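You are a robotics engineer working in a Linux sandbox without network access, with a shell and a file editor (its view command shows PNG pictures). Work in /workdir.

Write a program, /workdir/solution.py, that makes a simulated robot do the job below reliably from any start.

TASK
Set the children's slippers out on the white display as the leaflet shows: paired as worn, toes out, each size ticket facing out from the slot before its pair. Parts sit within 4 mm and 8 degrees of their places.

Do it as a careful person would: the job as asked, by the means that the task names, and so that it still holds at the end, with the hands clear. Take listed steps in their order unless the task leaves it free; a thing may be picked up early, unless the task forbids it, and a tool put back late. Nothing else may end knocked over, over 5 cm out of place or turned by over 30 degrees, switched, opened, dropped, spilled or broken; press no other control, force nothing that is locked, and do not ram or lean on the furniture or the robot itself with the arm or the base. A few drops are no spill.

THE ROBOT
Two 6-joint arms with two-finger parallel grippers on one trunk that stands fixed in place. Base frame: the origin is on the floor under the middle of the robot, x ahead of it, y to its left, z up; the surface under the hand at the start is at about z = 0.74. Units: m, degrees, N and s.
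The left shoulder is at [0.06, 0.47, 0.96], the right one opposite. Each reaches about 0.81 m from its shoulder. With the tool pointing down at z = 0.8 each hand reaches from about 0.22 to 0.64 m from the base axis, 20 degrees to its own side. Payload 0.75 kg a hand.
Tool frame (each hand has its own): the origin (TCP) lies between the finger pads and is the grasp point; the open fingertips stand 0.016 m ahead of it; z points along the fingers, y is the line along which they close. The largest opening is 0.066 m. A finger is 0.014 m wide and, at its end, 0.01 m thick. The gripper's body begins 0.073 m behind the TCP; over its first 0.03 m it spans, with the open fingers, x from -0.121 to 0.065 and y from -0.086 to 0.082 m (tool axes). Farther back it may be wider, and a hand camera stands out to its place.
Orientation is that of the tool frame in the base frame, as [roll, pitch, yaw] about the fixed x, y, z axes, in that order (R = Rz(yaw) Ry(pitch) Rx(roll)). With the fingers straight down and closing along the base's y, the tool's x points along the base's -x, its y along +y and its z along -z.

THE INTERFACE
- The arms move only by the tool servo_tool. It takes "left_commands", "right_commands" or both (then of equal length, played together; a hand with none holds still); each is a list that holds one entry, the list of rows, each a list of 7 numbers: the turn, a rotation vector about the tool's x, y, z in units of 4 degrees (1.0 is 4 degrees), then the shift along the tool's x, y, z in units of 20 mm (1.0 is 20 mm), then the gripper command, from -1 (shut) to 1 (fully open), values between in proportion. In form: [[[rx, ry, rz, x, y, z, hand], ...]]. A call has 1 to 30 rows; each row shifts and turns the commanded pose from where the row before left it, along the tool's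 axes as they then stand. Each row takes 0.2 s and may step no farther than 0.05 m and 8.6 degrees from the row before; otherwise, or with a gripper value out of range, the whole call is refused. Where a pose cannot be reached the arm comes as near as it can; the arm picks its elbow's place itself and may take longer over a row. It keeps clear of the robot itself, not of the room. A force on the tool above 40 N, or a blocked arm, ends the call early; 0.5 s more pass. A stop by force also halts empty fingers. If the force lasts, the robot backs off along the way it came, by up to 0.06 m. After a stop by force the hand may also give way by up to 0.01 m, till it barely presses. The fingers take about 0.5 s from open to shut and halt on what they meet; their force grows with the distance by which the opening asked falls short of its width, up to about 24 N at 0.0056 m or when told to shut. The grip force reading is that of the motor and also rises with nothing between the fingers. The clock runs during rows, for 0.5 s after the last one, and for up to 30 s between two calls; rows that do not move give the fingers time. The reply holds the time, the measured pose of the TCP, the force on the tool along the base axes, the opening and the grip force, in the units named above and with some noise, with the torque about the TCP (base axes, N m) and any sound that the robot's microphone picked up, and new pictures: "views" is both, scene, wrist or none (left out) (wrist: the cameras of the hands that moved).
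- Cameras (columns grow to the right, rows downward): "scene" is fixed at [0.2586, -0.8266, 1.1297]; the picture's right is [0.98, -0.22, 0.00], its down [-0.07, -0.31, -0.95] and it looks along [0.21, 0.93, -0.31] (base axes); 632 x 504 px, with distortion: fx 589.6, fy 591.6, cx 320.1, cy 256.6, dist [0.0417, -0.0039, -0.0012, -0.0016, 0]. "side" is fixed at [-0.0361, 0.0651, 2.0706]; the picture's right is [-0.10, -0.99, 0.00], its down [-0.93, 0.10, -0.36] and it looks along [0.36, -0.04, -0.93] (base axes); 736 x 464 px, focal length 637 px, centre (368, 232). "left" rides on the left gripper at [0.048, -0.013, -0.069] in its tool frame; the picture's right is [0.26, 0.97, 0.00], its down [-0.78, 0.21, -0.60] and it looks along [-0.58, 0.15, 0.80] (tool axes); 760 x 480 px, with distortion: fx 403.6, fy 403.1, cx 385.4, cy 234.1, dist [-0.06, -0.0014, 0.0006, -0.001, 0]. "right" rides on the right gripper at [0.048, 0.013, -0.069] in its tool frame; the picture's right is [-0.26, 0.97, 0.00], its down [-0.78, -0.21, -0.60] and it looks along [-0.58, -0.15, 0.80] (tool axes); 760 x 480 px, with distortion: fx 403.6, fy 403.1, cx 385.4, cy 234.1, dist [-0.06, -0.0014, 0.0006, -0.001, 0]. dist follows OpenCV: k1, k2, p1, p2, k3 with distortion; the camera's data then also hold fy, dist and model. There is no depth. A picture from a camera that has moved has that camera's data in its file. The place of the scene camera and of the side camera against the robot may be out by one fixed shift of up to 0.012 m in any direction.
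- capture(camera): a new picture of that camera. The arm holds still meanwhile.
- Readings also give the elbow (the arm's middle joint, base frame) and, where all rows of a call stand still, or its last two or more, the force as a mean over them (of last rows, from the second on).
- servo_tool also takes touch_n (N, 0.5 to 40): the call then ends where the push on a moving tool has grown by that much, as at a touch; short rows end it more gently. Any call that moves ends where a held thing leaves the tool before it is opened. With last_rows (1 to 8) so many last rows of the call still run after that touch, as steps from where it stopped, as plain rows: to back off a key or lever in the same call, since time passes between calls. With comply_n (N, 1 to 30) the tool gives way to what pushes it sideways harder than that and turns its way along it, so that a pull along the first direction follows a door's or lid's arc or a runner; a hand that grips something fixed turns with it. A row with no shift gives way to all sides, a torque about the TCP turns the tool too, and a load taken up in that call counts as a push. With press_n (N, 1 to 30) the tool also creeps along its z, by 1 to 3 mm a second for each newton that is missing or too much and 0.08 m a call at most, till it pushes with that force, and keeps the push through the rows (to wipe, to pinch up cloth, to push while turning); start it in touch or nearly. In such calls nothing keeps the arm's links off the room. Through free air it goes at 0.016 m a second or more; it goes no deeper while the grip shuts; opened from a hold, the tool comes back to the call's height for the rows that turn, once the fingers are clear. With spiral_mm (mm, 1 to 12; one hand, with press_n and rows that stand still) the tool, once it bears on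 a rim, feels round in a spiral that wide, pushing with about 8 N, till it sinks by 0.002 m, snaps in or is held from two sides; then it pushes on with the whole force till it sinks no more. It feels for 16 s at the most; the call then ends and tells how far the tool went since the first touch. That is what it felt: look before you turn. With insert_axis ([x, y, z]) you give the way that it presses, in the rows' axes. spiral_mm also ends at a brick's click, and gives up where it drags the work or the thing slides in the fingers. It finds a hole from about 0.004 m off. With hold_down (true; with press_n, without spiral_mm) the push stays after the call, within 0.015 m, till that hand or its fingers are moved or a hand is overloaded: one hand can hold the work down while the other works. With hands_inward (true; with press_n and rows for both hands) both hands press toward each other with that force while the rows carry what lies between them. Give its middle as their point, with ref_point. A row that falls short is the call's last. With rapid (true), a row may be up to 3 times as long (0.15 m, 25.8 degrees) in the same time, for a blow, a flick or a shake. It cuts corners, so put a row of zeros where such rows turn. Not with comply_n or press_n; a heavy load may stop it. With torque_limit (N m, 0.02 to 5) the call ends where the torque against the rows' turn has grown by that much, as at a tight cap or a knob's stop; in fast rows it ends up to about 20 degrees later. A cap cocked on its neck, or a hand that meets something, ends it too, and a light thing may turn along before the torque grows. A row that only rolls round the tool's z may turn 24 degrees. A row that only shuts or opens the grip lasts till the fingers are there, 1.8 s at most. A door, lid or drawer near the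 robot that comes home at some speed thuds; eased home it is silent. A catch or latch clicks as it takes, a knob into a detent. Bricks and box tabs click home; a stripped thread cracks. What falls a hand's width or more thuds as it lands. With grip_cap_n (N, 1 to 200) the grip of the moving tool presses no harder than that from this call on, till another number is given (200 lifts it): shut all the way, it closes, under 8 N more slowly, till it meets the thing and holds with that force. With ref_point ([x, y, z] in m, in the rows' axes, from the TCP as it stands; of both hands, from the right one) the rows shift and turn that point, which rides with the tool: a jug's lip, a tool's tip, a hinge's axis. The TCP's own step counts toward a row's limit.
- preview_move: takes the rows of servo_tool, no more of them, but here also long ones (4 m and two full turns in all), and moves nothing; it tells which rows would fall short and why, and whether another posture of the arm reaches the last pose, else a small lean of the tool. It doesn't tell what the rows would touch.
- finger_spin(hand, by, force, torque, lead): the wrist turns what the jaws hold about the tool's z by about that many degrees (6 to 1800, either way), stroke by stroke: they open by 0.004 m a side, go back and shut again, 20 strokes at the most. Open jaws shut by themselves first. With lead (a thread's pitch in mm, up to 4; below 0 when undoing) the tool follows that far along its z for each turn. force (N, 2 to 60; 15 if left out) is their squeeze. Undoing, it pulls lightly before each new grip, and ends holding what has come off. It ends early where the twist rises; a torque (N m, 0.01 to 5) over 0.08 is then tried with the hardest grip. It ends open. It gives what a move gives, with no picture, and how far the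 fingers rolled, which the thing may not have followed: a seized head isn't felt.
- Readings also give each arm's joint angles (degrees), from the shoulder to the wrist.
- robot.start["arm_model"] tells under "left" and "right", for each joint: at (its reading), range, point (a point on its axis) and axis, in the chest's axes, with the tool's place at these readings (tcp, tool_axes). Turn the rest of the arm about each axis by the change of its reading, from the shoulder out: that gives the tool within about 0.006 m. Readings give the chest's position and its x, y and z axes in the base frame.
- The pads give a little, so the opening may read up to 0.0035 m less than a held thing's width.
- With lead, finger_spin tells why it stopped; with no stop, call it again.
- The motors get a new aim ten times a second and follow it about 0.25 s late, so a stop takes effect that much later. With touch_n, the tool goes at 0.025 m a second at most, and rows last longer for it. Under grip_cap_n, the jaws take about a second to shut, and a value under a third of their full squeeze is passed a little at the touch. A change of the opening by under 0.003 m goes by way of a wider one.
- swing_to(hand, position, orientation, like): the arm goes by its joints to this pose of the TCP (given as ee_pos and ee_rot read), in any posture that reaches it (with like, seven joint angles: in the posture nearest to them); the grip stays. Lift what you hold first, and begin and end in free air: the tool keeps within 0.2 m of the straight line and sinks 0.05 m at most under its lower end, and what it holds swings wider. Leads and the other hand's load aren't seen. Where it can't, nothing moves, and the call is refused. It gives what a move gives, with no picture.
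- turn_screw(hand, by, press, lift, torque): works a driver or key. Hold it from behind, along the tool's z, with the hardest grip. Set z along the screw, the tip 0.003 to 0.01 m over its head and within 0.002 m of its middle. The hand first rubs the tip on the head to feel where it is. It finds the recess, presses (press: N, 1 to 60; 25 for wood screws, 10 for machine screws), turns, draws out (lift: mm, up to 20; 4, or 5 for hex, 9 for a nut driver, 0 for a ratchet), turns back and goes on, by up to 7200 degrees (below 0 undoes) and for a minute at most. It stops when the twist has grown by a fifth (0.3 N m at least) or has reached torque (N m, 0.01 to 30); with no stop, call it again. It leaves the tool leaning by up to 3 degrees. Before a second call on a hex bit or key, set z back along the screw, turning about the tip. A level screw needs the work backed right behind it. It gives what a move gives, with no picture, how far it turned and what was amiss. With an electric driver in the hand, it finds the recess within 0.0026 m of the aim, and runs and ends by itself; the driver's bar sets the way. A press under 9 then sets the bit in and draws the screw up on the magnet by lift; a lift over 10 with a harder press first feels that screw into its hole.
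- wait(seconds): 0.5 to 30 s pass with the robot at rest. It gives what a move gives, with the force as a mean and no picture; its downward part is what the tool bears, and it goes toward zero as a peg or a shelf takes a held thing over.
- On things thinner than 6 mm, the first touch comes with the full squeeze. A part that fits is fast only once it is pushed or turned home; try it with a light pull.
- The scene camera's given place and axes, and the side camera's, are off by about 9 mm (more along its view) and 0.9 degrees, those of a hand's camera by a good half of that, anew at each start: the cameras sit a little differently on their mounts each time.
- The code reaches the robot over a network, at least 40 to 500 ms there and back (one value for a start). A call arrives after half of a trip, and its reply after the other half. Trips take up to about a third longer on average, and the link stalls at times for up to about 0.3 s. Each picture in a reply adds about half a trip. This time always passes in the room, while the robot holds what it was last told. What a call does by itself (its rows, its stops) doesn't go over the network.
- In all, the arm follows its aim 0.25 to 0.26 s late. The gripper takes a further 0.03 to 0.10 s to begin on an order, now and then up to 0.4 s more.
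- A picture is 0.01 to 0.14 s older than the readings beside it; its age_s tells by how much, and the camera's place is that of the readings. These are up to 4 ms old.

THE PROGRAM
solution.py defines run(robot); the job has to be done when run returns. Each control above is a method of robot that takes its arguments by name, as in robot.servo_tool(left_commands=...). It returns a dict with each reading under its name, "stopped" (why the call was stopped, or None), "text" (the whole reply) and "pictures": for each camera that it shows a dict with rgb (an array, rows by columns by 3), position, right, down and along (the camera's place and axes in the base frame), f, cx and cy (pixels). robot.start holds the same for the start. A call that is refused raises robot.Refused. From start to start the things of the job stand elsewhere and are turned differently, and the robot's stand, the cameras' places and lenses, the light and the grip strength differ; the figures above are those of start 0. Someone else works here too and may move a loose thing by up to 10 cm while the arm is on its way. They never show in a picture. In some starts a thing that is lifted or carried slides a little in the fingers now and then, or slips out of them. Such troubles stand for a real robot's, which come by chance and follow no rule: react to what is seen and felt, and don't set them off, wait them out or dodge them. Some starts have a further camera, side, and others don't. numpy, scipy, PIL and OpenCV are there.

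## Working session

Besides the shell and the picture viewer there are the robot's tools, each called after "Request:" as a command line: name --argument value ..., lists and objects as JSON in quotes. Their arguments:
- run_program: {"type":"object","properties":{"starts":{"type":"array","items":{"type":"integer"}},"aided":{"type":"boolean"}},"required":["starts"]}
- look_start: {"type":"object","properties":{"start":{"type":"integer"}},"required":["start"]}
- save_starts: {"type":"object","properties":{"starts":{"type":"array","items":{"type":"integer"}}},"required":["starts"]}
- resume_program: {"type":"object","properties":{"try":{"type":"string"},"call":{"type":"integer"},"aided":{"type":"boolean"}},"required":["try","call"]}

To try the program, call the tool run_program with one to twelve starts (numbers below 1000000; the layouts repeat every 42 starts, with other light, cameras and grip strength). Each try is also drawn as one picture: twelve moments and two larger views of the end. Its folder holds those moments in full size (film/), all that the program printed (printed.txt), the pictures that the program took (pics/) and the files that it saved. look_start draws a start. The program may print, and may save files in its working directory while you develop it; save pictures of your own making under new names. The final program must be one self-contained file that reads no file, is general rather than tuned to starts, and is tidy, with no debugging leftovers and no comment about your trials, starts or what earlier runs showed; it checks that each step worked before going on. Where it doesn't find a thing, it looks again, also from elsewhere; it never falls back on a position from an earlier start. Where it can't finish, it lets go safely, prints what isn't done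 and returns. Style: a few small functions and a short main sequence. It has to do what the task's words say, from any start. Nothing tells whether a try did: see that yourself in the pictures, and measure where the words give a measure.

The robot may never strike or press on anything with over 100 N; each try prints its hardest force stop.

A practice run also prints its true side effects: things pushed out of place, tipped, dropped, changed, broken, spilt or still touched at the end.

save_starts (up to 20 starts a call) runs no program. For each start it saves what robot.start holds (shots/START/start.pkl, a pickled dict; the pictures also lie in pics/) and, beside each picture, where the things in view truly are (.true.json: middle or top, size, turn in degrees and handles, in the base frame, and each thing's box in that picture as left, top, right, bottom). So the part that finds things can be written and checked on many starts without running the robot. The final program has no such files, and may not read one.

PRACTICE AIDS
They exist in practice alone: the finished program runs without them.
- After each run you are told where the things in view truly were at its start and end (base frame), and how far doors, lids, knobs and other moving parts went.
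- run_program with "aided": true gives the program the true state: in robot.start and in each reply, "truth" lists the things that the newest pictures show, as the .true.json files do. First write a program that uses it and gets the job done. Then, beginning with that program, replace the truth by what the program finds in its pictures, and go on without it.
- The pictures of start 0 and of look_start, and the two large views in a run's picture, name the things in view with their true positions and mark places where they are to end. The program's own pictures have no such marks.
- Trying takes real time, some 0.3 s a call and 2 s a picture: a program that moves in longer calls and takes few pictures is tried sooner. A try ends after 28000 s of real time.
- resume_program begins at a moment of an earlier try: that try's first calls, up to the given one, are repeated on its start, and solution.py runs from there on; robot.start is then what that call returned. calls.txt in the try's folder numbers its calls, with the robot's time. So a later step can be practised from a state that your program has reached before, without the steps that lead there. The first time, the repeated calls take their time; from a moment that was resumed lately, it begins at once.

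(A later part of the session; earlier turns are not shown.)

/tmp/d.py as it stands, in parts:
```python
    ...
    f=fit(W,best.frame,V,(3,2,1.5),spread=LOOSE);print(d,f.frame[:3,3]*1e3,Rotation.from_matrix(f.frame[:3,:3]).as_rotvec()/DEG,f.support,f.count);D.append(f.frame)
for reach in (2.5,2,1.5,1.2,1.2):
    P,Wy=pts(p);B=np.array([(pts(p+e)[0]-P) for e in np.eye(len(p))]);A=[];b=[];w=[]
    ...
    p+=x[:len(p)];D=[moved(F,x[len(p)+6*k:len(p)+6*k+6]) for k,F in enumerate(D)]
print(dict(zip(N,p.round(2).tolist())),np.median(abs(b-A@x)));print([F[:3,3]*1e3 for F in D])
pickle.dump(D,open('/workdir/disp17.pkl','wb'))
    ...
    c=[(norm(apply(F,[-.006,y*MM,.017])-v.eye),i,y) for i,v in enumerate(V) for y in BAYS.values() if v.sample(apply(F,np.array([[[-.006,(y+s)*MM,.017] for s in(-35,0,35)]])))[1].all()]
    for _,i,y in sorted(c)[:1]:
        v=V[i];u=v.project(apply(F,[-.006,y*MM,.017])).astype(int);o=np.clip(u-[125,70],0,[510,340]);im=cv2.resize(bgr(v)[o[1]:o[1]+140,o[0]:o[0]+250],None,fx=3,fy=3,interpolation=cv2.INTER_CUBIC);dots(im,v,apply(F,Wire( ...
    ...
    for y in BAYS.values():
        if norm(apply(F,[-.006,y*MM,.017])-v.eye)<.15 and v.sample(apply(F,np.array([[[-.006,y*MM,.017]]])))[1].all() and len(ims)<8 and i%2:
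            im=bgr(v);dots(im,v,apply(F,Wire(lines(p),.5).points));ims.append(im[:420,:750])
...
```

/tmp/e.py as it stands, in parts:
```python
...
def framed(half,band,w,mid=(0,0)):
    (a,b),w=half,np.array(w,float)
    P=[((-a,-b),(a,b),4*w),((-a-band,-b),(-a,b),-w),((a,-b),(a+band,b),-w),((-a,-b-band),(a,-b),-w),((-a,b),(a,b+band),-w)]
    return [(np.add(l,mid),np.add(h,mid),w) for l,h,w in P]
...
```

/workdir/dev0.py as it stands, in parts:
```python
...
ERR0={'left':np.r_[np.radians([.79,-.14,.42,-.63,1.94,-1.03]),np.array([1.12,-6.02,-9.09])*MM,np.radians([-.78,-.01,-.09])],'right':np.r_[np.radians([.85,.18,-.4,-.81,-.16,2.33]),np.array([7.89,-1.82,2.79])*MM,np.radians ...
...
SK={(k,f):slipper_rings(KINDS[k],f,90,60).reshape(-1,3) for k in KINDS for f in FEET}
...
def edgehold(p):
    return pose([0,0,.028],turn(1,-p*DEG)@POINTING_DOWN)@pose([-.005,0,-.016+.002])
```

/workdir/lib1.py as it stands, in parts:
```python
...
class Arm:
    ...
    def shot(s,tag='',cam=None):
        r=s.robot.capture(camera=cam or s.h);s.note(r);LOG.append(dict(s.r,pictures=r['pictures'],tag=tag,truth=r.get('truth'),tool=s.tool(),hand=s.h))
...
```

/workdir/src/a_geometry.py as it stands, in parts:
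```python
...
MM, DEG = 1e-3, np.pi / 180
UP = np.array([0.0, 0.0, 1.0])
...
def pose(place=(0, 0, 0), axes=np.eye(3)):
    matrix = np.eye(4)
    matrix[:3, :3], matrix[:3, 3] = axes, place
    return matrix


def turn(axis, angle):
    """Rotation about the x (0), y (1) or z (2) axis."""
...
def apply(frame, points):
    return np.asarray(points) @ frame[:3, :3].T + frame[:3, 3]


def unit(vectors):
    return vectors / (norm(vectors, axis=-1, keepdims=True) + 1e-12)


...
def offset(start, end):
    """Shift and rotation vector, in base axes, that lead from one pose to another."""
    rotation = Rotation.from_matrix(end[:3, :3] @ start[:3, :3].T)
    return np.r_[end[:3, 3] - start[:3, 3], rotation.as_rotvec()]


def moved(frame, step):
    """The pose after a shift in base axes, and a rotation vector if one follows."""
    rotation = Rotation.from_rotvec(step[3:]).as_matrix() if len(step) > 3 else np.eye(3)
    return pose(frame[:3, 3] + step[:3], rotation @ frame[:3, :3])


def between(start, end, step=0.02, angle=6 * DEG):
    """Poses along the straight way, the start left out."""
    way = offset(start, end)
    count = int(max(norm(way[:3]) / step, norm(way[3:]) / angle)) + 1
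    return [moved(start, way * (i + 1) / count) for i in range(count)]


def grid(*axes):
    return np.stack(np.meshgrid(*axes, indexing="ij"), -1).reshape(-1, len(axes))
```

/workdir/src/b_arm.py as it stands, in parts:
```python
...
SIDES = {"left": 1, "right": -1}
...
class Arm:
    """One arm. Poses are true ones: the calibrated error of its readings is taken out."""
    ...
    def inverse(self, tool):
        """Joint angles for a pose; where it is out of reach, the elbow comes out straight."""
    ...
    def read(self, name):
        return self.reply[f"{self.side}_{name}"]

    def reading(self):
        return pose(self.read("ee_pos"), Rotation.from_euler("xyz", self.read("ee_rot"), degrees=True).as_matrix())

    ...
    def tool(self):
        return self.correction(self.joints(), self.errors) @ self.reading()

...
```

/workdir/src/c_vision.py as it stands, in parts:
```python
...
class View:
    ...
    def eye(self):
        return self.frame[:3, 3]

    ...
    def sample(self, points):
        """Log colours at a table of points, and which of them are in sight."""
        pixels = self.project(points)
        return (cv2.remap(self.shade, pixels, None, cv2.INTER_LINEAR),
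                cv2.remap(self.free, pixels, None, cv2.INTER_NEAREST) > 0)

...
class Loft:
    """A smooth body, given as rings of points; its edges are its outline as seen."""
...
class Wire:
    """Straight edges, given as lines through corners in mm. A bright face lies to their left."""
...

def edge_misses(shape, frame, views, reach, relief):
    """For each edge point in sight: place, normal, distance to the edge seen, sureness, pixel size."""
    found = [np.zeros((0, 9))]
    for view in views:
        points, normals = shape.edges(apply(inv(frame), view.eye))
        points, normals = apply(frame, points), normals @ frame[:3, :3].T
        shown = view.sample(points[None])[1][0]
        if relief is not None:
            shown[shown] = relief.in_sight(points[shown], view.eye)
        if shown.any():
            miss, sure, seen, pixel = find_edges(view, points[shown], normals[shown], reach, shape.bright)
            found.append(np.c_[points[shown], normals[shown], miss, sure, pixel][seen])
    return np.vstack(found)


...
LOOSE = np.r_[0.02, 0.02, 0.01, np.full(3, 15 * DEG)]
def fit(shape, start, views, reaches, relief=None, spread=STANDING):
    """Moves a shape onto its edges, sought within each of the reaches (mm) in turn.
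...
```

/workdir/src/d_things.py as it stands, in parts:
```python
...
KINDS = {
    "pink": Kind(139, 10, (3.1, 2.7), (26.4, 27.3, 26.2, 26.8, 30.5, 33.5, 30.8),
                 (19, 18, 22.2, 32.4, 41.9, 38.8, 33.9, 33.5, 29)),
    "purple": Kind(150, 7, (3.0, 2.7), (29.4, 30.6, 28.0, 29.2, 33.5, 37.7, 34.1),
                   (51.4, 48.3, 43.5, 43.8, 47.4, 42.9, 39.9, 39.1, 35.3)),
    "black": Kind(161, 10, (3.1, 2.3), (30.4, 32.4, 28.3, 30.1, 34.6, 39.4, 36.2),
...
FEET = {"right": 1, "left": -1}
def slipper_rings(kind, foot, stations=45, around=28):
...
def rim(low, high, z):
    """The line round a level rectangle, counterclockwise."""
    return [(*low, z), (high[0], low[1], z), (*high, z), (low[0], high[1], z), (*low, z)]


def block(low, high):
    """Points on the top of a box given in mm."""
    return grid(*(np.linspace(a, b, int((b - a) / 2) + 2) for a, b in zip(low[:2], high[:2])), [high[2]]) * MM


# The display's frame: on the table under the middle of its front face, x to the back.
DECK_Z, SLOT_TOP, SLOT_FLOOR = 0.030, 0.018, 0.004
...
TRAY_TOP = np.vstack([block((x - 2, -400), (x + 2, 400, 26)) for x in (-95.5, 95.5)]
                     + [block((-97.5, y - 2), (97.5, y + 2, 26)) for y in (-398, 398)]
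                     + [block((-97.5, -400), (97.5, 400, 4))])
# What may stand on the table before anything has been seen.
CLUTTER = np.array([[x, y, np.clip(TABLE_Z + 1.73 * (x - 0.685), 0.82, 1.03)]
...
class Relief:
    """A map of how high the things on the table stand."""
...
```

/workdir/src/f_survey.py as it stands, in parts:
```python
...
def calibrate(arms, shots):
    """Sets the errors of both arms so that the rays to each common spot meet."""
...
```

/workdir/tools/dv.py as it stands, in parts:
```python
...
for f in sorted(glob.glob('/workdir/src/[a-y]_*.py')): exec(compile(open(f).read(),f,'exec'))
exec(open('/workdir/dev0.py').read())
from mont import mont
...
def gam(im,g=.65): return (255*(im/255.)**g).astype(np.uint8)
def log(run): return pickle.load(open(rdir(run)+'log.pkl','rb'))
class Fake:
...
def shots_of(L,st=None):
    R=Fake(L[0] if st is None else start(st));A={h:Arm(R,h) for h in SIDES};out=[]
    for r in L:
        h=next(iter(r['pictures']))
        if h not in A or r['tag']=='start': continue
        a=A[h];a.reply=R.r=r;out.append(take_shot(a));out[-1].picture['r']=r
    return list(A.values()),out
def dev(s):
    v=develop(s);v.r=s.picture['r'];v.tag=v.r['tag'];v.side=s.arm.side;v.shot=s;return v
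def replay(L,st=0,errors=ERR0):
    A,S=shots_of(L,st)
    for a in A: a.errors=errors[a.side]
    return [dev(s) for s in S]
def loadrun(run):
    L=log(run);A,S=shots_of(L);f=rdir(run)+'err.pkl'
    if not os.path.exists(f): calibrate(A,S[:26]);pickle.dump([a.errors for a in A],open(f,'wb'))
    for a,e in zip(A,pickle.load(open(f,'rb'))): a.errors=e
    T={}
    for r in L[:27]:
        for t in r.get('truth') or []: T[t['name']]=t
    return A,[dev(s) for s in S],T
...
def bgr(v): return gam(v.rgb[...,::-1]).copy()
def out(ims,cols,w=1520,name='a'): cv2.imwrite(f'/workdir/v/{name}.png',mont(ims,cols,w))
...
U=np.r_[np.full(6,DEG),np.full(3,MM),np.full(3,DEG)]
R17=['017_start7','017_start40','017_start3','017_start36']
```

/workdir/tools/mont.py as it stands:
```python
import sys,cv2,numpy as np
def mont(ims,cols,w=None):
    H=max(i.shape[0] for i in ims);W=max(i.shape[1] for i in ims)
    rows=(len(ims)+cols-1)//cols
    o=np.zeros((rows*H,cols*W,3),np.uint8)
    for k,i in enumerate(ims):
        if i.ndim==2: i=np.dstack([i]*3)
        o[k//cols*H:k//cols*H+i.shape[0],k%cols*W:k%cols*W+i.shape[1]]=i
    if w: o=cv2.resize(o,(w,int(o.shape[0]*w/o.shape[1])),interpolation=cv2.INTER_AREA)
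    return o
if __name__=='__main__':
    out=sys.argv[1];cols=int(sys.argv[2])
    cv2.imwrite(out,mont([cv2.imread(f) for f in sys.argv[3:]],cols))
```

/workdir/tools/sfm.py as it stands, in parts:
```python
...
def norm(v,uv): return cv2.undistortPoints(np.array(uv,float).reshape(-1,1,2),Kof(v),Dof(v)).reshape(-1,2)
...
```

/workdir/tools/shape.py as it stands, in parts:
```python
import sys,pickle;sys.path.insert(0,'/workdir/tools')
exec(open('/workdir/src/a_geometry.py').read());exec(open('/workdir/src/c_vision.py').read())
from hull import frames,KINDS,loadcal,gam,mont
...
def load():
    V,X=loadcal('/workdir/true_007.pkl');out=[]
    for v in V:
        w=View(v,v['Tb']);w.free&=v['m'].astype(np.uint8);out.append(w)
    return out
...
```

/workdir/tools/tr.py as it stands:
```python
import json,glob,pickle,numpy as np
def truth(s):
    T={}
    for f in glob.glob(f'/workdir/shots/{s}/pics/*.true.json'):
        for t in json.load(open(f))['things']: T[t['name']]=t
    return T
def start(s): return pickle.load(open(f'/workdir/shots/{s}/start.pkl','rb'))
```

View /workdir/v/a.png

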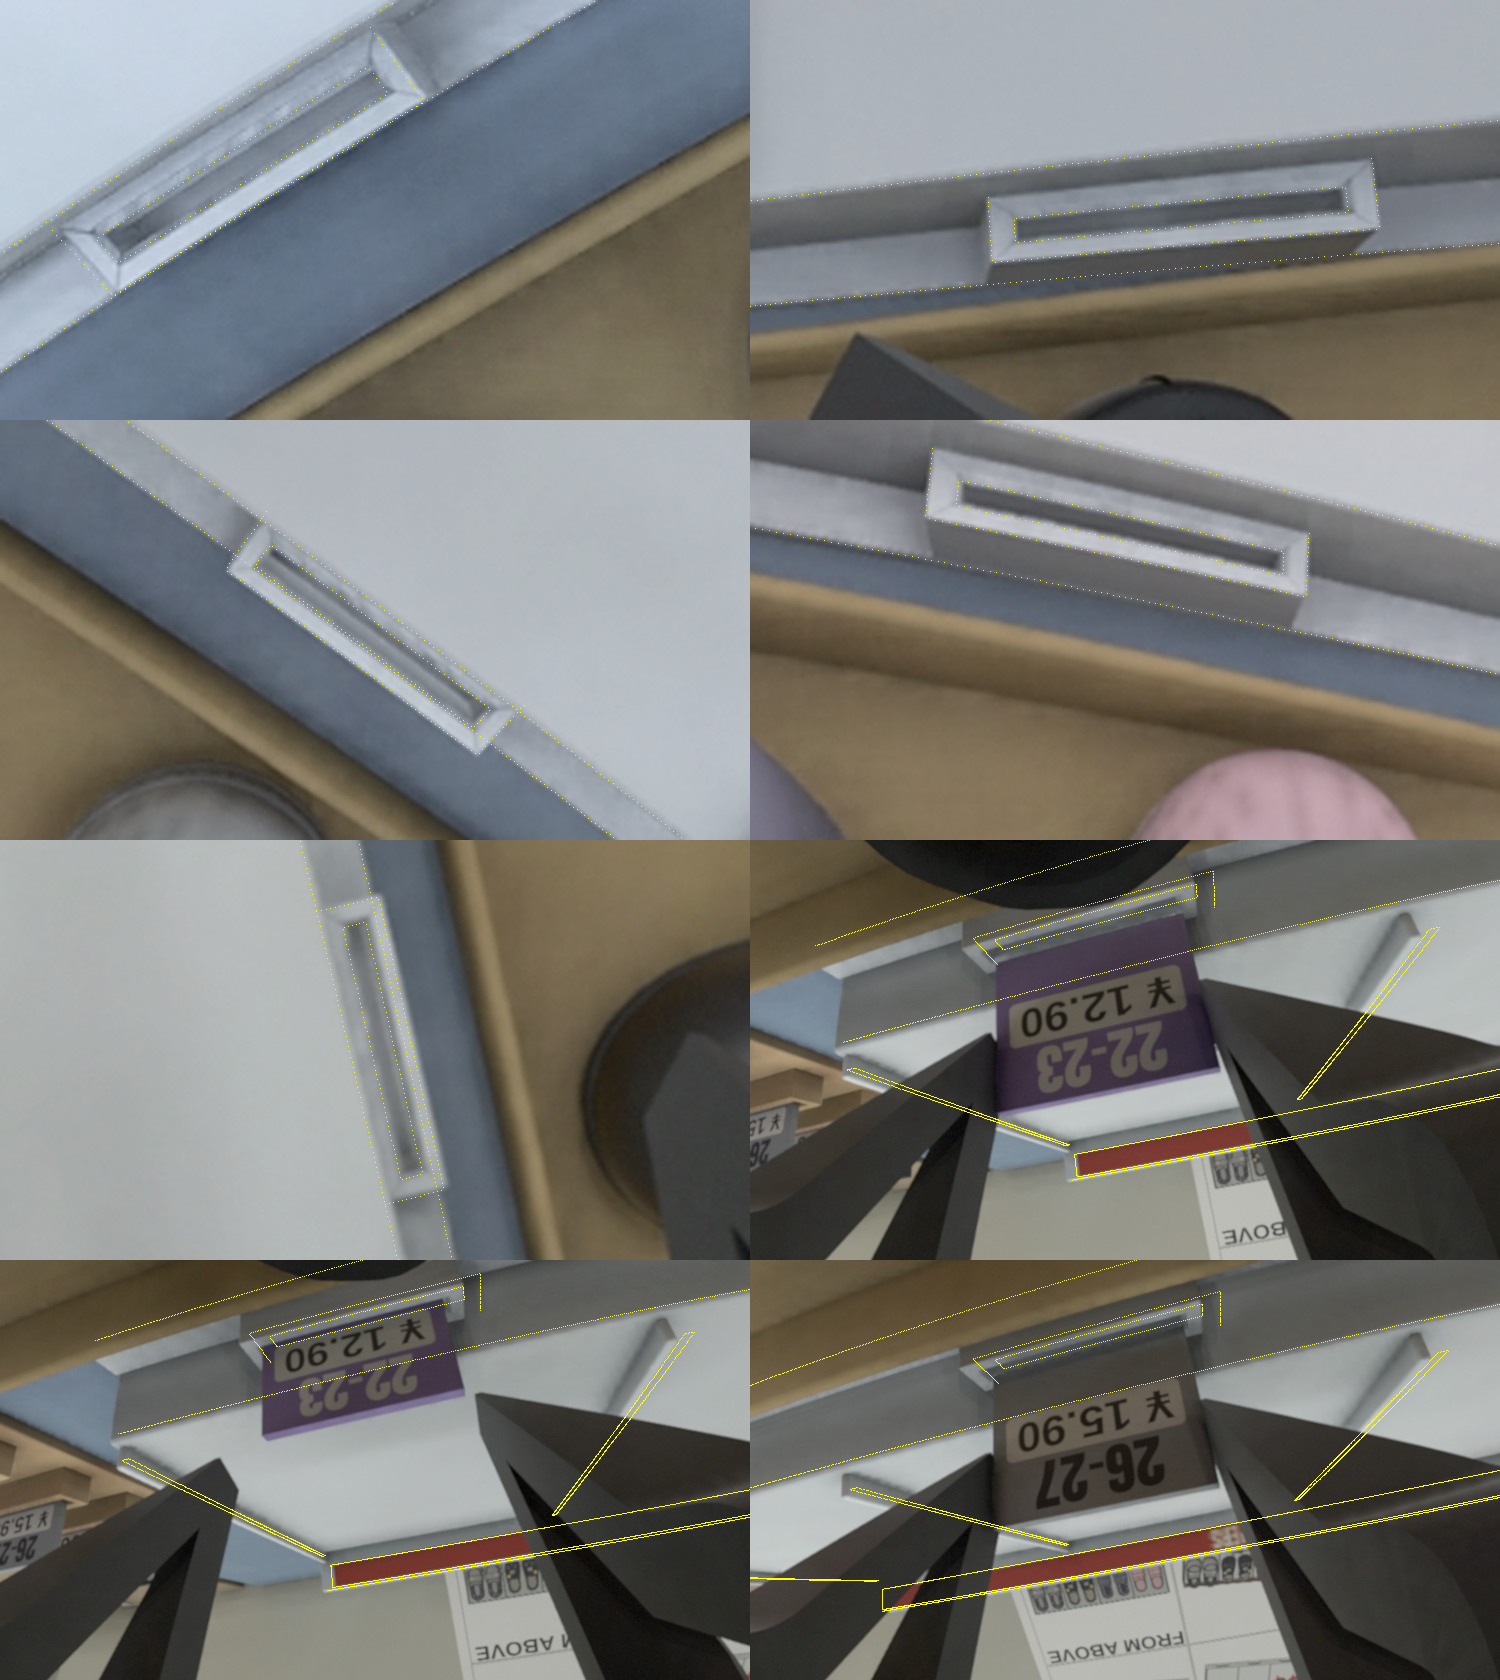

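```bash
cd /workdir; cat > /tmp/g.py <<'E'
exec(open('/workdir/tools/dv.py').read())
LO={(k,f):Loft(slipper_rings(KINDS[k],f)) for k in KINDS for f in FEET}
def tp(T,k,f):
    t=next(t for n,t in T.items() if k in n and f+'-foot' in n and 'small' in n);return pose([*t['centre'][:2],.744],turn(2,np.radians(t['yaw']-90)))
A0,S0=shots_of([r for r in log('007')[1:] if r['pictures']],0);print(len(S0))
calibrate(A0,S0[::4])
for a in A0: print(a.errors/U,(a.errors-ERR0[a.side])/U)
pickle.dump([a.errors for a in A0],open('/workdir/err0.pkl','wb'))
sets=[loadrun(r)[1:] for r in R17]+[([dev(s) for s in S0[::3]],truth(0))]
for V,T in sets:
    t=T['long carton tray'];TR=pose([*t['centre'][:2],.74],turn(2,np.radians(t['yaw']+90)));P=[];Q=[];t0=time.time()
    for k in LO:
        rel=Relief([apply(TR,TRAY_TOP)]+[apply(tp(T,*o),SK[o]) for o in SK if o!=k]);F=tp(T,*k);W=[v for v in V if norm(v.eye-F[:3,3])<.4]
        f=fit(LO[k],F,W,(10,6,4,3,2),rel,LOOSE);P.append(F[:3,3]);Q.append(f.frame[:3,3]);print(k,offset(F,f.frame)/U[6:],round(f.support,2),f.count)
    P=np.array(P);Q=np.array(Q);R=Rotation.align_vectors(Q-Q.mean(0),P-P.mean(0))[0];print('resid',(Q-Q.mean(0)-R.apply(P-P.mean(0))).std(0)*1e3,time.time()-t0)
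    W=Wire([rim((-97.5,-400),(97.5,400),26),rim((-93.5,-396),(93.5,396),26)[::-1]],8);f=fit(W,TR,V,(8,5,3,2),None,LOOSE);print('tray',offset(TR,f.frame)/U[6:],f.support)
E
python3 /tmp/g.py
```

```text
150
[ 0.85 -0.22  0.58 -0.7   1.89 -1.25  0.94 -6.45 -8.96  0.07  0.09 -0.08] [ 0.06 -0.08  0.16 -0.07 -0.05 -0.22 -0.18 -0.43  0.13  0.85  0.1   0.01]
[ 0.92  0.54 -0.58 -0.83 -0.14  2.42  8.22 -2.08  2.84  0.1  -0.02  0.27] [ 0.07  0.36 -0.18 -0.02  0.02  0.09  0.33 -0.26  0.05  0.86 -0.14  0.06]
('pink', 'right') [-0.23  0.46 -1.84 -2.45  0.53  1.89] 0.85 700
('pink', 'left') [ 0.26 -0.14  0.44 -6.44  1.72 -1.24] 0.83 650
('purple', 'right') [ 1.55  0.82 -1.77  4.79 -1.91  1.9 ] 0.82 866
('purple', 'left') [-0.75  1.12 -3.44  6.74  4.16 -1.97] 0.8 743
('black', 'right') [ 0.56  1.8  -1.15  2.95  0.44  2.82] 0.83 666
('black', 'left') [-0.38  1.3  -2.42 -0.06  1.48 -2.49] 0.85 467
('grey', 'right') [-0.97  0.21  0.7  -2.13  0.31  2.37] 0.81 846
('grey', 'left') [ 2.32 -0.55  1.21 -2.77 -1.55 -0.5 ] 0.82 742
resid [0.55 0.74 1.39] 1.6558058261871338
tray [ 0.77  0.51 -1.22 -0.04  0.27  0.61] 0.886557081601282
('pink', 'right') [ 7.32 -4.64 -1.39 -0.26 -1.65  2.25] 0.8 442
('pink', 'left') [ 3.49 -5.43 -0.73 -3.09 -0.55 -3.46] 0.86 756
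('purple', 'right') [ 2.56 -5.   -1.47  4.07 -1.02 -0.41] 0.83 722
('purple', 'left') [ 5.23 -3.62 -0.85  1.95 -0.18 -0.08] 0.75 707
('black', 'right') [ 2.85 -4.17 -0.36  1.12 -1.41  1.76] 0.83 603
('black', 'left') [ 7.55 -7.01  0.19 -6.93  5.06 -1.64] 0.83 233
('grey', 'right') [ 5.08 -5.08  1.02 -3.7   0.43  0.64] 0.81 651
('grey', 'left') [ 1.07 -6.61  0.86 -5.57 -1.74 -2.15] 0.82 836
resid [0.19 1.08 0.73] 1.5861749649047852
tray [ 4.88 -5.87 -1.09 -0.07  0.22 -1.03] 0.8915607889350244
('pink', 'right') [ 2.5  -1.97 -1.47  0.84 -1.76  2.3 ] 0.84 830
('pink', 'left') [ 0.15 -0.58 -2.4  -3.16  0.9  -2.4 ] 0.84 648
('purple', 'right') [-2.08 -2.22 -5.24 -0.76 -1.85  1.1 ] 0.83 819
('purple', 'left') [ 0.8  -3.28 -2.71 -5.21  0.37 -1.44] 0.78 689
('black', 'right') [-0.86 -0.7  -4.7  -1.54  2.19  1.72] 0.83 719
('black', 'left') [ 1.62 -1.9  -0.39 -0.65  2.11 -2.8 ] 0.82 500
('grey', 'right') [-0.23 -2.64 -0.71 -1.97  1.63  1.5 ] 0.79 613
('grey', 'left') [-2.47 -3.1  -0.43 -3.23 -1.72 -1.23] 0.81 580
resid [0.47 0.93 1.53] 1.6194877624511719
tray [-0.26 -2.32 -2.77  0.06  0.36 -0.11] 0.8429922650058046
('pink', 'right') [ 3.02 -3.03 -0.6   4.87 -0.5   2.65] 0.83 842
('pink', 'left') [ 0.65 -3.22 -2.26 -2.37 -0.82 -2.86] 0.85 837
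('purple', 'right') [-1.06 -3.26 -2.71  0.01 -1.02  0.3 ] 0.82 847
('purple', 'left') [ 1.48 -3.9  -3.55  0.53  2.7  -2.23] 0.8 757
('black', 'right') [-0.08 -3.09 -3.19 -0.38  1.89  1.36] 0.82 816
('black', 'left') [ 2.51 -3.66 -1.48  0.31  0.81 -2.25] 0.85 652
('grey', 'right') [ 1.18 -3.78  1.25 -2.45  1.78  1.6 ] 0.81 682
('grey', 'left') [-1.61 -3.58  0.72 -1.48 -0.68 -0.99] 0.78 604
resid [0.39 0.32 1.64] 1.334146499633789
tray [ 0.35 -3.41 -1.54  0.01  0.4  -0.24] 0.8750512560651829
('pink', 'right') [-4.73  1.65 -1.61 -3.37  1.12  2.09] 0.81 1527
('pink', 'left') [-2.68  2.08 -0.46 -2.96  0.16 -0.59] 0.83 908
('purple', 'right') [ 0.12  2.03 -1.12  1.37 -1.97  2.96] 0.84 1153
('purple', 'left') [-3.34  1.35 -2.61  0.66  1.93 -1.52] 0.8 1118
('black', 'right') [-1.21  1.97 -0.41 -1.73  0.46  0.88] 0.77 789
('black', 'left') [-6.74  2.12 -3.02 -0.51 -0.81 -0.15] 0.83 1414
('grey', 'right') [-4.31  1.62 -1.35 -0.7   0.7   2.07] 0.82 1302
('grey', 'left') [ 1.97  2.11  2.67 -1.42 -1.76 -0.18] 0.76 1229
resid [0.38 0.26 1.01] 2.524972915649414
tray [-2.4   2.73 -0.78 -0.21 -0.02  0.74] 0.8151635684950272
```

```bash
cd /workdir; python3 - <<'E'
import pickle,numpy as np
e=pickle.load(open('/workdir/err0.pkl','rb'))
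s=open('/workdir/dev0.py').read().split('\n')
s=[("ERR0={'left':np.array(%s),'right':np.array(%s)}"%(e[0].round(6).tolist(),e[1].round(6).tolist()) if l.startswith('ERR0=') else l) for l in s]
open('/workdir/dev0.py','w').write('\n'.join(s))
s=open('/tmp/d.py').read()
s=s.replace("print([F[:3,3]*1e3 for F in D])","[print(offset(np.eye(4),F)/U[6:]) for F in D]").replace('(2.5,2,1.5,1.2,1.2)','(2.5,2,1.5,1.2,1.2,1,1)').replace("for _,i,y in sorted(c)[:1]:","for _,i,y in []:").replace("len(ims)<8 and i%2","len(ims)<6")
open('/tmp/d.py','w').write(s)
E
python3 /tmp/d.py
```

```text
[np.float64(0.6600000000000003), np.float64(0.13200000000000067), 0] [563.14 125.92 738.55] [-0.14 -0.61  0.15] 0.8888523998017428 5937
[np.float64(0.6160000000000002), np.float64(0.1720000000000007), 0] [518.49 168.11 739.03] [-0.02 -0.74 -0.64] 0.879261572399612 6109
[np.float64(0.6040000000000002), np.float64(0.06800000000000062), 0] [513.11  72.88 736.99] [ 0.34 -0.39 -0.28] 0.8655750597398056 7144
[np.float64(0.6640000000000003), np.float64(0.07200000000000062), 0] [564.41  70.58 737.87] [ 0.24 -0.73 -0.35] 0.8390483888394746 6426
[0.603, 0.079, 0.6] [508.81  79.08 738.97] [-0.24 -0.38  0.7 ] 0.7685004985926541 23866
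{'deck': 30.0, 'divz': 38.91, 'divw': 1.37, 'div0': 1.86, 'div1': 182.01, 'pitch': 158.0, 'end': 317.5, 'slotz': 19.25, 'sx0': -12.63, 'sx1': -0.0, 'sy': 30.09, 'ix0': -9.16, 'ix1': -4.7, 'iy': 25.9, 'spitch': 157.97, 'back': 185.36, 'backz': 58.49, 'redlo': 41.38, 'redhi': 57.33, 'redy': 309.39, 'lipx': -12.34, 'lipz': 5.09, 'iz': 18.88} 0.00015180135677535036
[562.78 125.84 737.92  -0.27  -0.08   0.11]
[518.47 168.11 737.91  -0.05  -0.56  -0.65]
[512.87  72.87 736.29   0.26   0.28  -0.28]
[563.84  70.38 737.31   0.07   0.36  -0.42]
[508.66  79.03 738.08  -0.25  -0.03   0.7 ]
```

View /workdir/v/a.png

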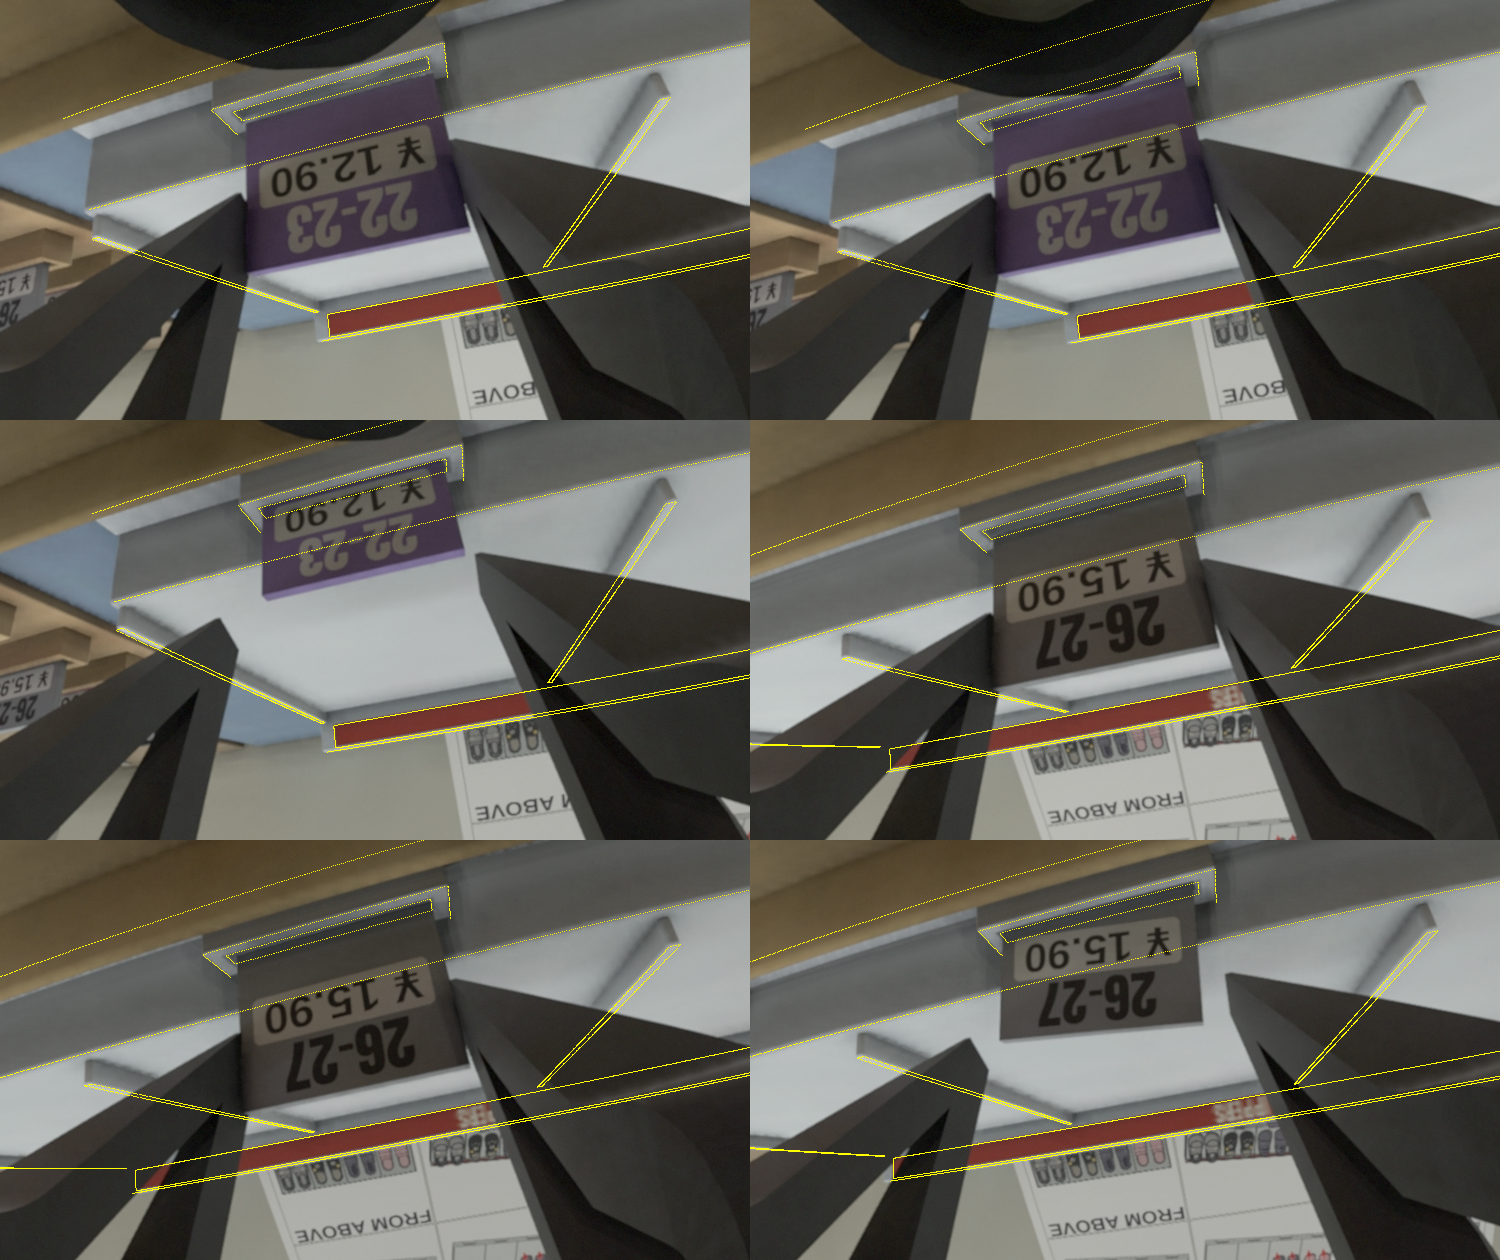

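```bash
cd /workdir; python3 - <<'E'
s=open('/workdir/src/d_things.py').read()
a=s.index("# The display's frame");b=s.index("# What may stand")
s=s[:a]+'''def framed(middle, half, band, weights):
    """Patches that rate a rectangle against the band round it."""
    (a, b), weights = half, np.array(weights, float)
    patches = [((-a, -b), (a, b), 4), ((-a - band, -b), (-a, b), -1), ((a, -b), (a + band, b), -1),
               ((-a, -b - band), (a, -b), -1), ((-a, b), (a, b + band), -1)]
    return [(np.add(low, middle), np.add(high, middle), share * weights) for low, high, share in patches]


# The display's frame: on the table under the middle of its front face, x to the back.
DECK_Z, SLOT_X, SLOT_TOP, SLOT_FLOOR = 0.029, -0.0068, 0.018, 0.004
BAYS = {"pink": 237, "purple": 79, "black": -79, "grey": -237}
DIVIDERS = (-316, -158, 0, 158, 316)
LEAFLET = np.array([[x, y, min(280, 1.73 * (x - 200))] for x, y in grid(range(200, 400, 2), range(-280, 280, 2))]) * MM
DISPLAY_TOP = np.vstack([block((0, -317.5), (185, 317.5, 29)), block((185, -317.5), (190, 317.5, 57.5)), LEAFLET]
                        + [block((2, y - 1.5), (185, y + 1.5, 38)) for y in DIVIDERS]
                        + [block((-12.6, y - 30), (0, y + 30, 18)) for y in BAYS.values()])
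DISPLAY_PATTERN = framed((92, 0), (92, 317), 24, (1, 0, 0)) + framed((204, 0), (8, 312), 16, (1, -1, 0))
SLOT_LINES = {kind: [[(0, y + 30, 18.2), (-12.6, y + 30, 18.2), (-12.6, y - 30, 18.2), (0, y - 30, 18.2)],
                     rim((-9.1, y - 25.9), (-4.6, y + 25.9), 17.9)[::-1]] for kind, y in BAYS.items()}
DECK_LINES = [rim((1.9, y - 1.4), (182, y + 1.4), 37.9) for y in DIVIDERS] + [
    [(0, 317.5, 29), (0, -317.5, 29)],
    [(185.4, y, z) for y, z in ((-309.4, 40.4), (309.4, 40.4), (309.4, 56.3), (-309.4, 56.3), (-309.4, 40.4))]]
DISPLAY_EDGES = Wire(DECK_LINES + sum(SLOT_LINES.values(), []), 6)

# The tray's frame: on the table under its middle, y along it.
TRAY_FLOOR, TRAY_INSIDE = 0.004, np.array([0.0935, 0.396])
TRAY_TOP = np.vstack([block((x - 2, -400), (x + 2, 400, 26)) for x in (-95.5, 95.5)]
                     + [block((-97.5, y - 2), (97.5, y + 2, 26)) for y in (-398, 398)]
                     + [block((-97.5, -400), (97.5, 400, 4))])
TRAY_PATTERN = framed((0, 0), (97, 400), 16, (1, 0, -1))
TRAY_EDGES = Wire([rim((-97.5, -400), (97.5, 400), 26), rim((-93.5, -396), (93.5, 396), 26)[::-1]], 8)

'''+s[b:]
open('/workdir/src/d_things.py','w').write(s)
s=open('/workdir/src/c_vision.py').read()
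s=s.replace('''

def edge_misses''','''

class Card:
    """A box standing on its frame's origin, with a label on the face toward -x; sizes in mm."""
    bright = False

    def __init__(self, size, label):
        half, parts = np.array(size) / 2, []
        for along, one, other in ((0, 1, 2), (1, 2, 0), (2, 0, 1)):
            for a, b in grid((1, -1), (1, -1)):
                faces, way = np.eye(3)[[one, other]] * [[a], [b]], np.eye(3)[along] * half
                middle = faces.sum(0) * half + half * UP
                parts.append((Wire([[middle - way, middle + way]], 1.5), faces))
        parts.append((Wire([[(-half[0], y, z) for y, z, _ in rim(*label, 0)]], 1.5), [[-1, 0, 0], [0, 0, 0]]))
        self.points, self.ways = (np.vstack([getattr(wire, name) for wire, _ in parts]) for name in ("points", "ways"))
        self.faces = np.vstack([np.tile(faces, (len(wire.points), 1, 1)) for wire, faces in parts])

    def edges(self, eye):
        outline = (np.einsum("nki,ni->nk", self.faces, eye - self.points) > 0).sum(1) == 1
        return self.points[outline], unit(np.cross(self.ways, eye - self.points))[outline]


def edge_misses''')
open('/workdir/src/c_vision.py','w').write(s)
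E
cat > /tmp/h.py <<'E'
exec(open('/workdir/tools/dv.py').read())
V=replay(log('016'));print([(i,v.tag,v.shot.opening) for i,v in enumerate(V)])
C=Card((3,50,42),((-22,15),(22,26)));ims=[]
for i,v in enumerate(V):
    if v.shot.opening<.052:
        F=v.tool@inv(edgehold(30));best=max((fit(C,moved(F,np.array([dx,0,dz])*MM),[v],(4,3,2,1,1),None,LOOSE*.3) for dx in (-3,0,3) for dz in (-3,0,3)),key=lambda f:f.support)
        print(i,offset(F,best.frame)/U[6:],best.support,best.count)
        P=grid(np.arange(46,-4,-.125),np.arange(30,-30,-.125))*MM;P=np.c_[np.full(len(P),-.0015),P[:,1],P[:,0]].reshape(400,480,3)
        im=gam(np.clip(np.exp(v.sample(apply(best.frame,P))[0])-15,0,255),.5)[...,::-1].copy();cv2.rectangle(im,(40,32),(440,368),(0,255,255));cv2.rectangle(im,(64,160),(416,248),(0,255,255));ims.append(im)
ims=ims[:3]+ims[-3:]
out(ims,3,1440);out([bgr(v) for v in V[:4]],2,1520,'b')
E
python3 /tmp/h.py
```

```text
[(0, 'pre', 0.062), (1, 'gripped', 0.0491), (2, 'held', 0.0491), (3, 'over', 0.0491), (4, 'in', 0.0491), (5, 'after', 0.0603), (6, 'pre', 0.0625), (7, 'gripped', 0.0491), (8, 'held', 0.0491), (9, 'over', 0.0494), (10, 'in', 0.0492), (11, 'after', 0.0603)]
1 [-5.01 -0.82  4.46 -0.08  2.26 -2.01] 0.6293641244011449 167
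2 [ 1.65 -0.03  2.74 -0.02  0.57 -0.58] 0.7992444821549888 167
3 [ 2.75 -0.12  2.86  0.38 -1.34 -0.23] 0.8022615805145217 168
4 [ 1.32 -0.24  3.31  0.34 -0.36  0.05] 0.798570027801517 166
7 [-7.06 -0.47  0.77  0.21  4.04  0.19] 0.6039249517975692 175
8 [-2.66  0.04  2.66  0.32  2.33  0.52] 0.807665497268383 170
9 [ 0.45  0.33  2.17  0.93 -0.03  0.07] 0.7912599200001151 171
10 [-1.53 -0.34  2.64  0.08  1.84  0.17] 0.7984506218460858 169
```

View /workdir/v/a.png

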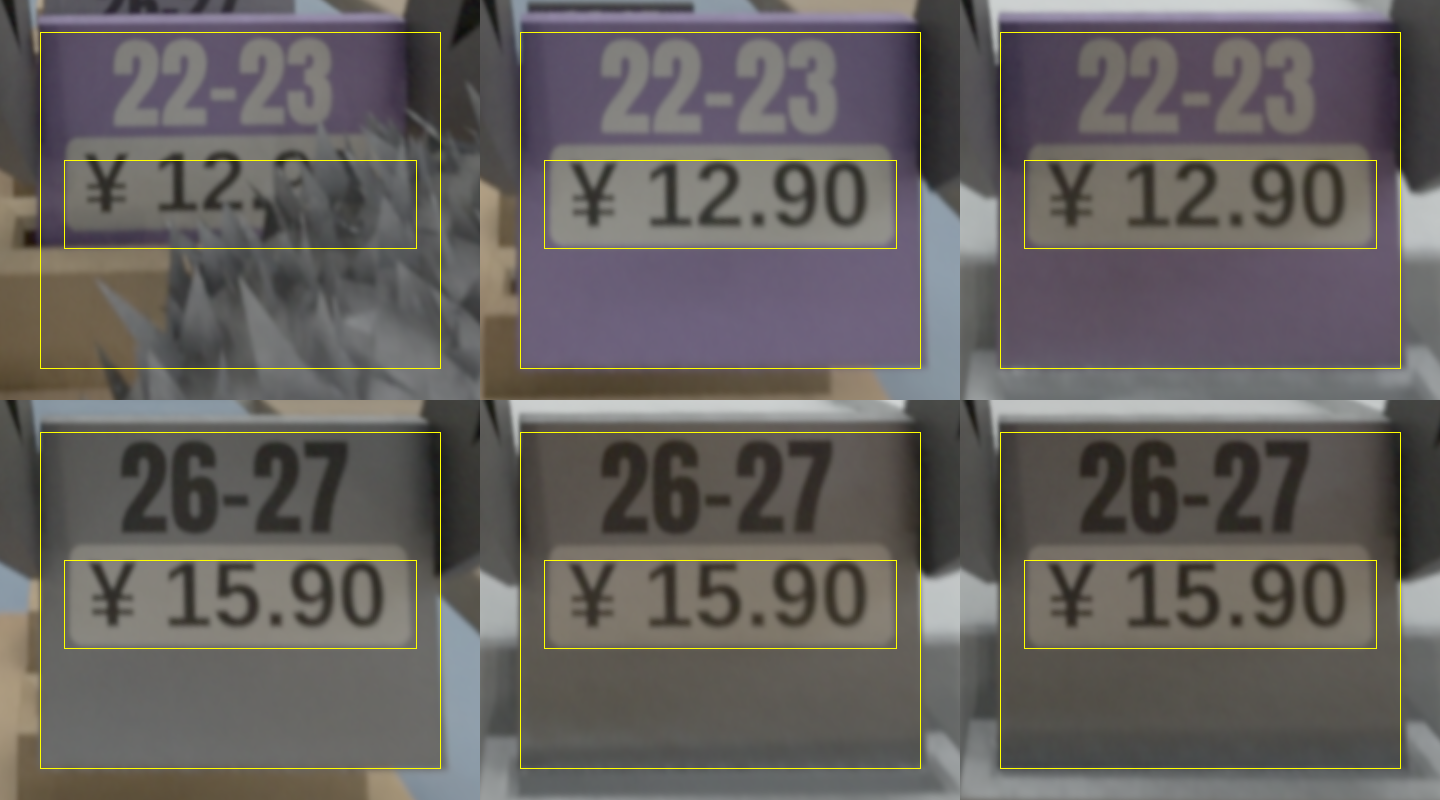

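View /workdir/v/b.png

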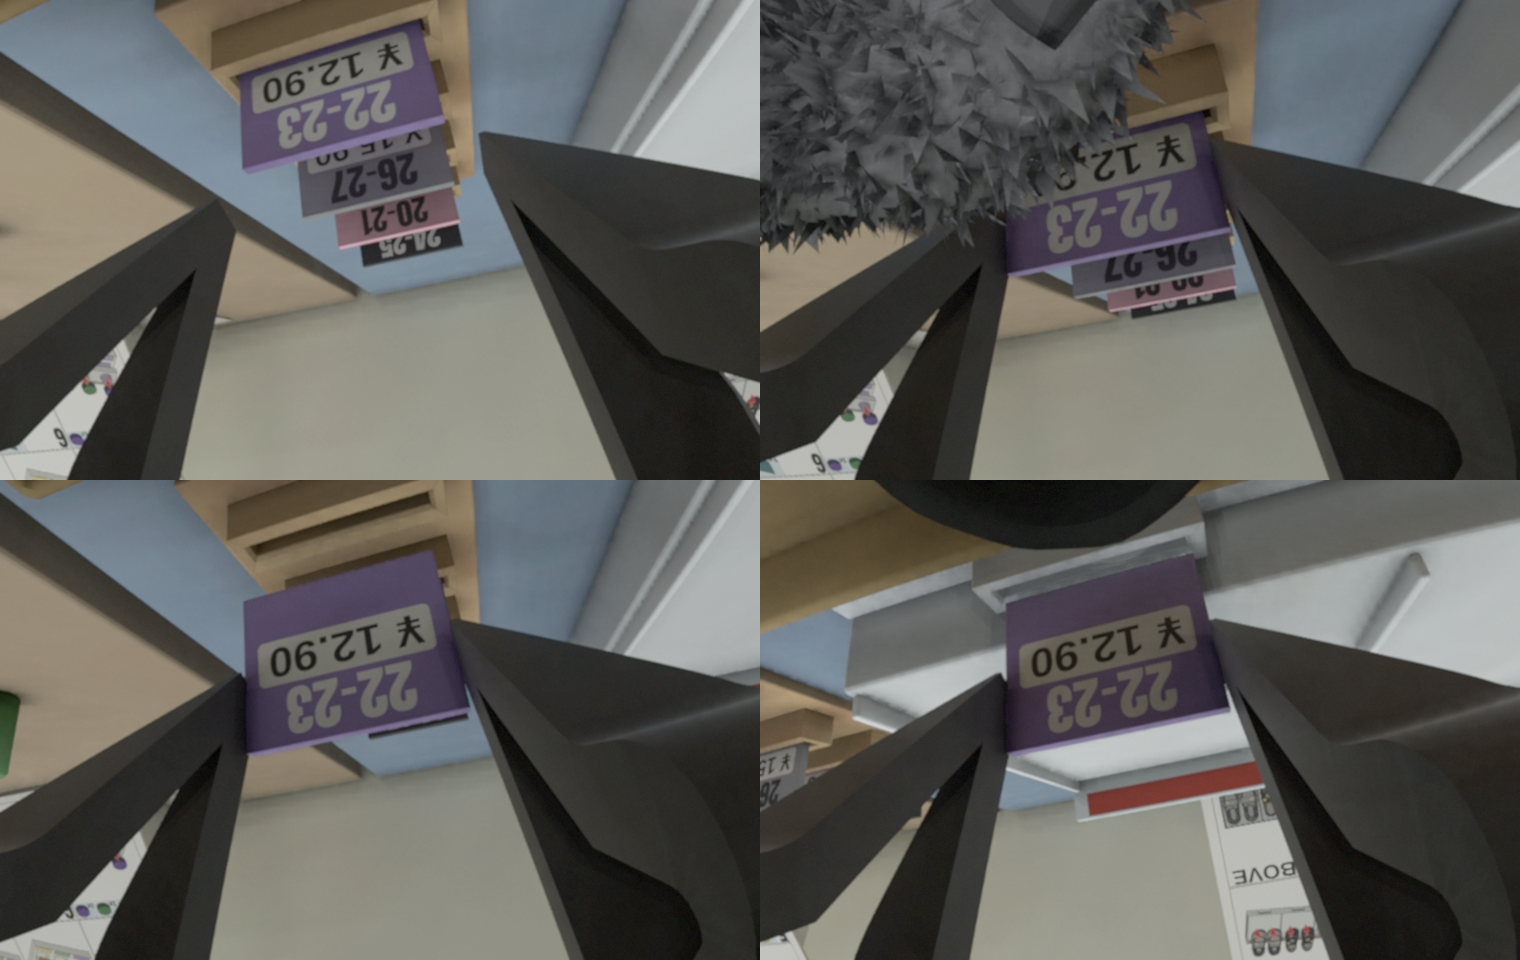

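```bash
cd /workdir
python3 - <<'E'
exec(open('/workdir/tools/dv.py').read())
L=log('007');R=Fake(start(0));A={h:Arm(R,h) for h in SIDES};D=[]
for h,a in A.items():
    prev=None
    for r in L:
        if h in r['pictures'] and r['tag']!='start':
            a.reply=r;qc=a.inverse(r['cmd'][h]);q=a.inverse(a.reading())
            if prev is not None: D.append(np.r_[qc-q,qc-a.inverse(between(prev,r['cmd'][h],.03,8*DEG)[-2]) if len(between(prev,r['cmd'][h],.03,8*DEG))>1 else np.zeros(6),norm(r['cmd'][h][:2,3]-a.shoulder[:2])*DEG])
            prev=r['cmd'][h]
D=np.array(D)/DEG
for j in range(6):
    print(j,'pos',np.percentile(D[D[:,6+j]>.7,j],[10,30,50,70,90]),'neg',np.percentile(D[D[:,6+j]<-.7,j],[10,30,50,70,90]))
for lo,hi in((0,.35),(.35,.45),(.45,.55),(.55,.8)):
    m=(D[:,12]>lo)&(D[:,12]<hi);print(lo,[(np.median(D[m&(D[:,6+j]>.7),j]).round(2),np.median(D[m&(D[:,6+j]<-.7),j]).round(2)) for j in range(3)])
E
```

```text
0 pos [-0.18 -0.    0.09  0.23  0.33] neg [-0.2  -0.11 -0.    0.14  0.3 ]
1 pos [-0.99  0.06  0.27  0.42  0.64] neg [-1.29 -1.12 -0.85 -0.64 -0.38]
2 pos [-0.25  0.04  0.19  0.29  0.51] neg [-0.75 -0.55 -0.38 -0.12  0.48]
3 pos [-0.91 -0.32 -0.08  0.24  0.97] neg [-0.81 -0.36 -0.06  0.23  0.65]
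4 pos [-0.34 -0.08  0.13  0.24  0.51] neg [-0.57 -0.4  -0.28 -0.11  0.07]
5 pos [-0.5  -0.18  0.14  0.33  0.91] neg [-0.58 -0.35 -0.17  0.07  0.54]
0 [(np.float64(0.23), np.float64(0.01)), (np.float64(0.36), np.float64(-0.53)), (np.float64(0.14), np.float64(-0.49))]
0.35 [(np.float64(0.1), np.float64(-0.03)), (np.float64(0.38), np.float64(-0.81)), (np.float64(0.18), np.float64(-0.43))]
0.45 [(np.float64(0.11), np.float64(0.03)), (np.float64(0.15), np.float64(-1.14)), (np.float64(0.3), np.float64(-0.1))]
0.55 [(np.float64(-0.02), np.float64(-0.03)), (np.float64(0.17), np.float64(-1.2)), (np.float64(0.08), np.float64(-0.21))]
```

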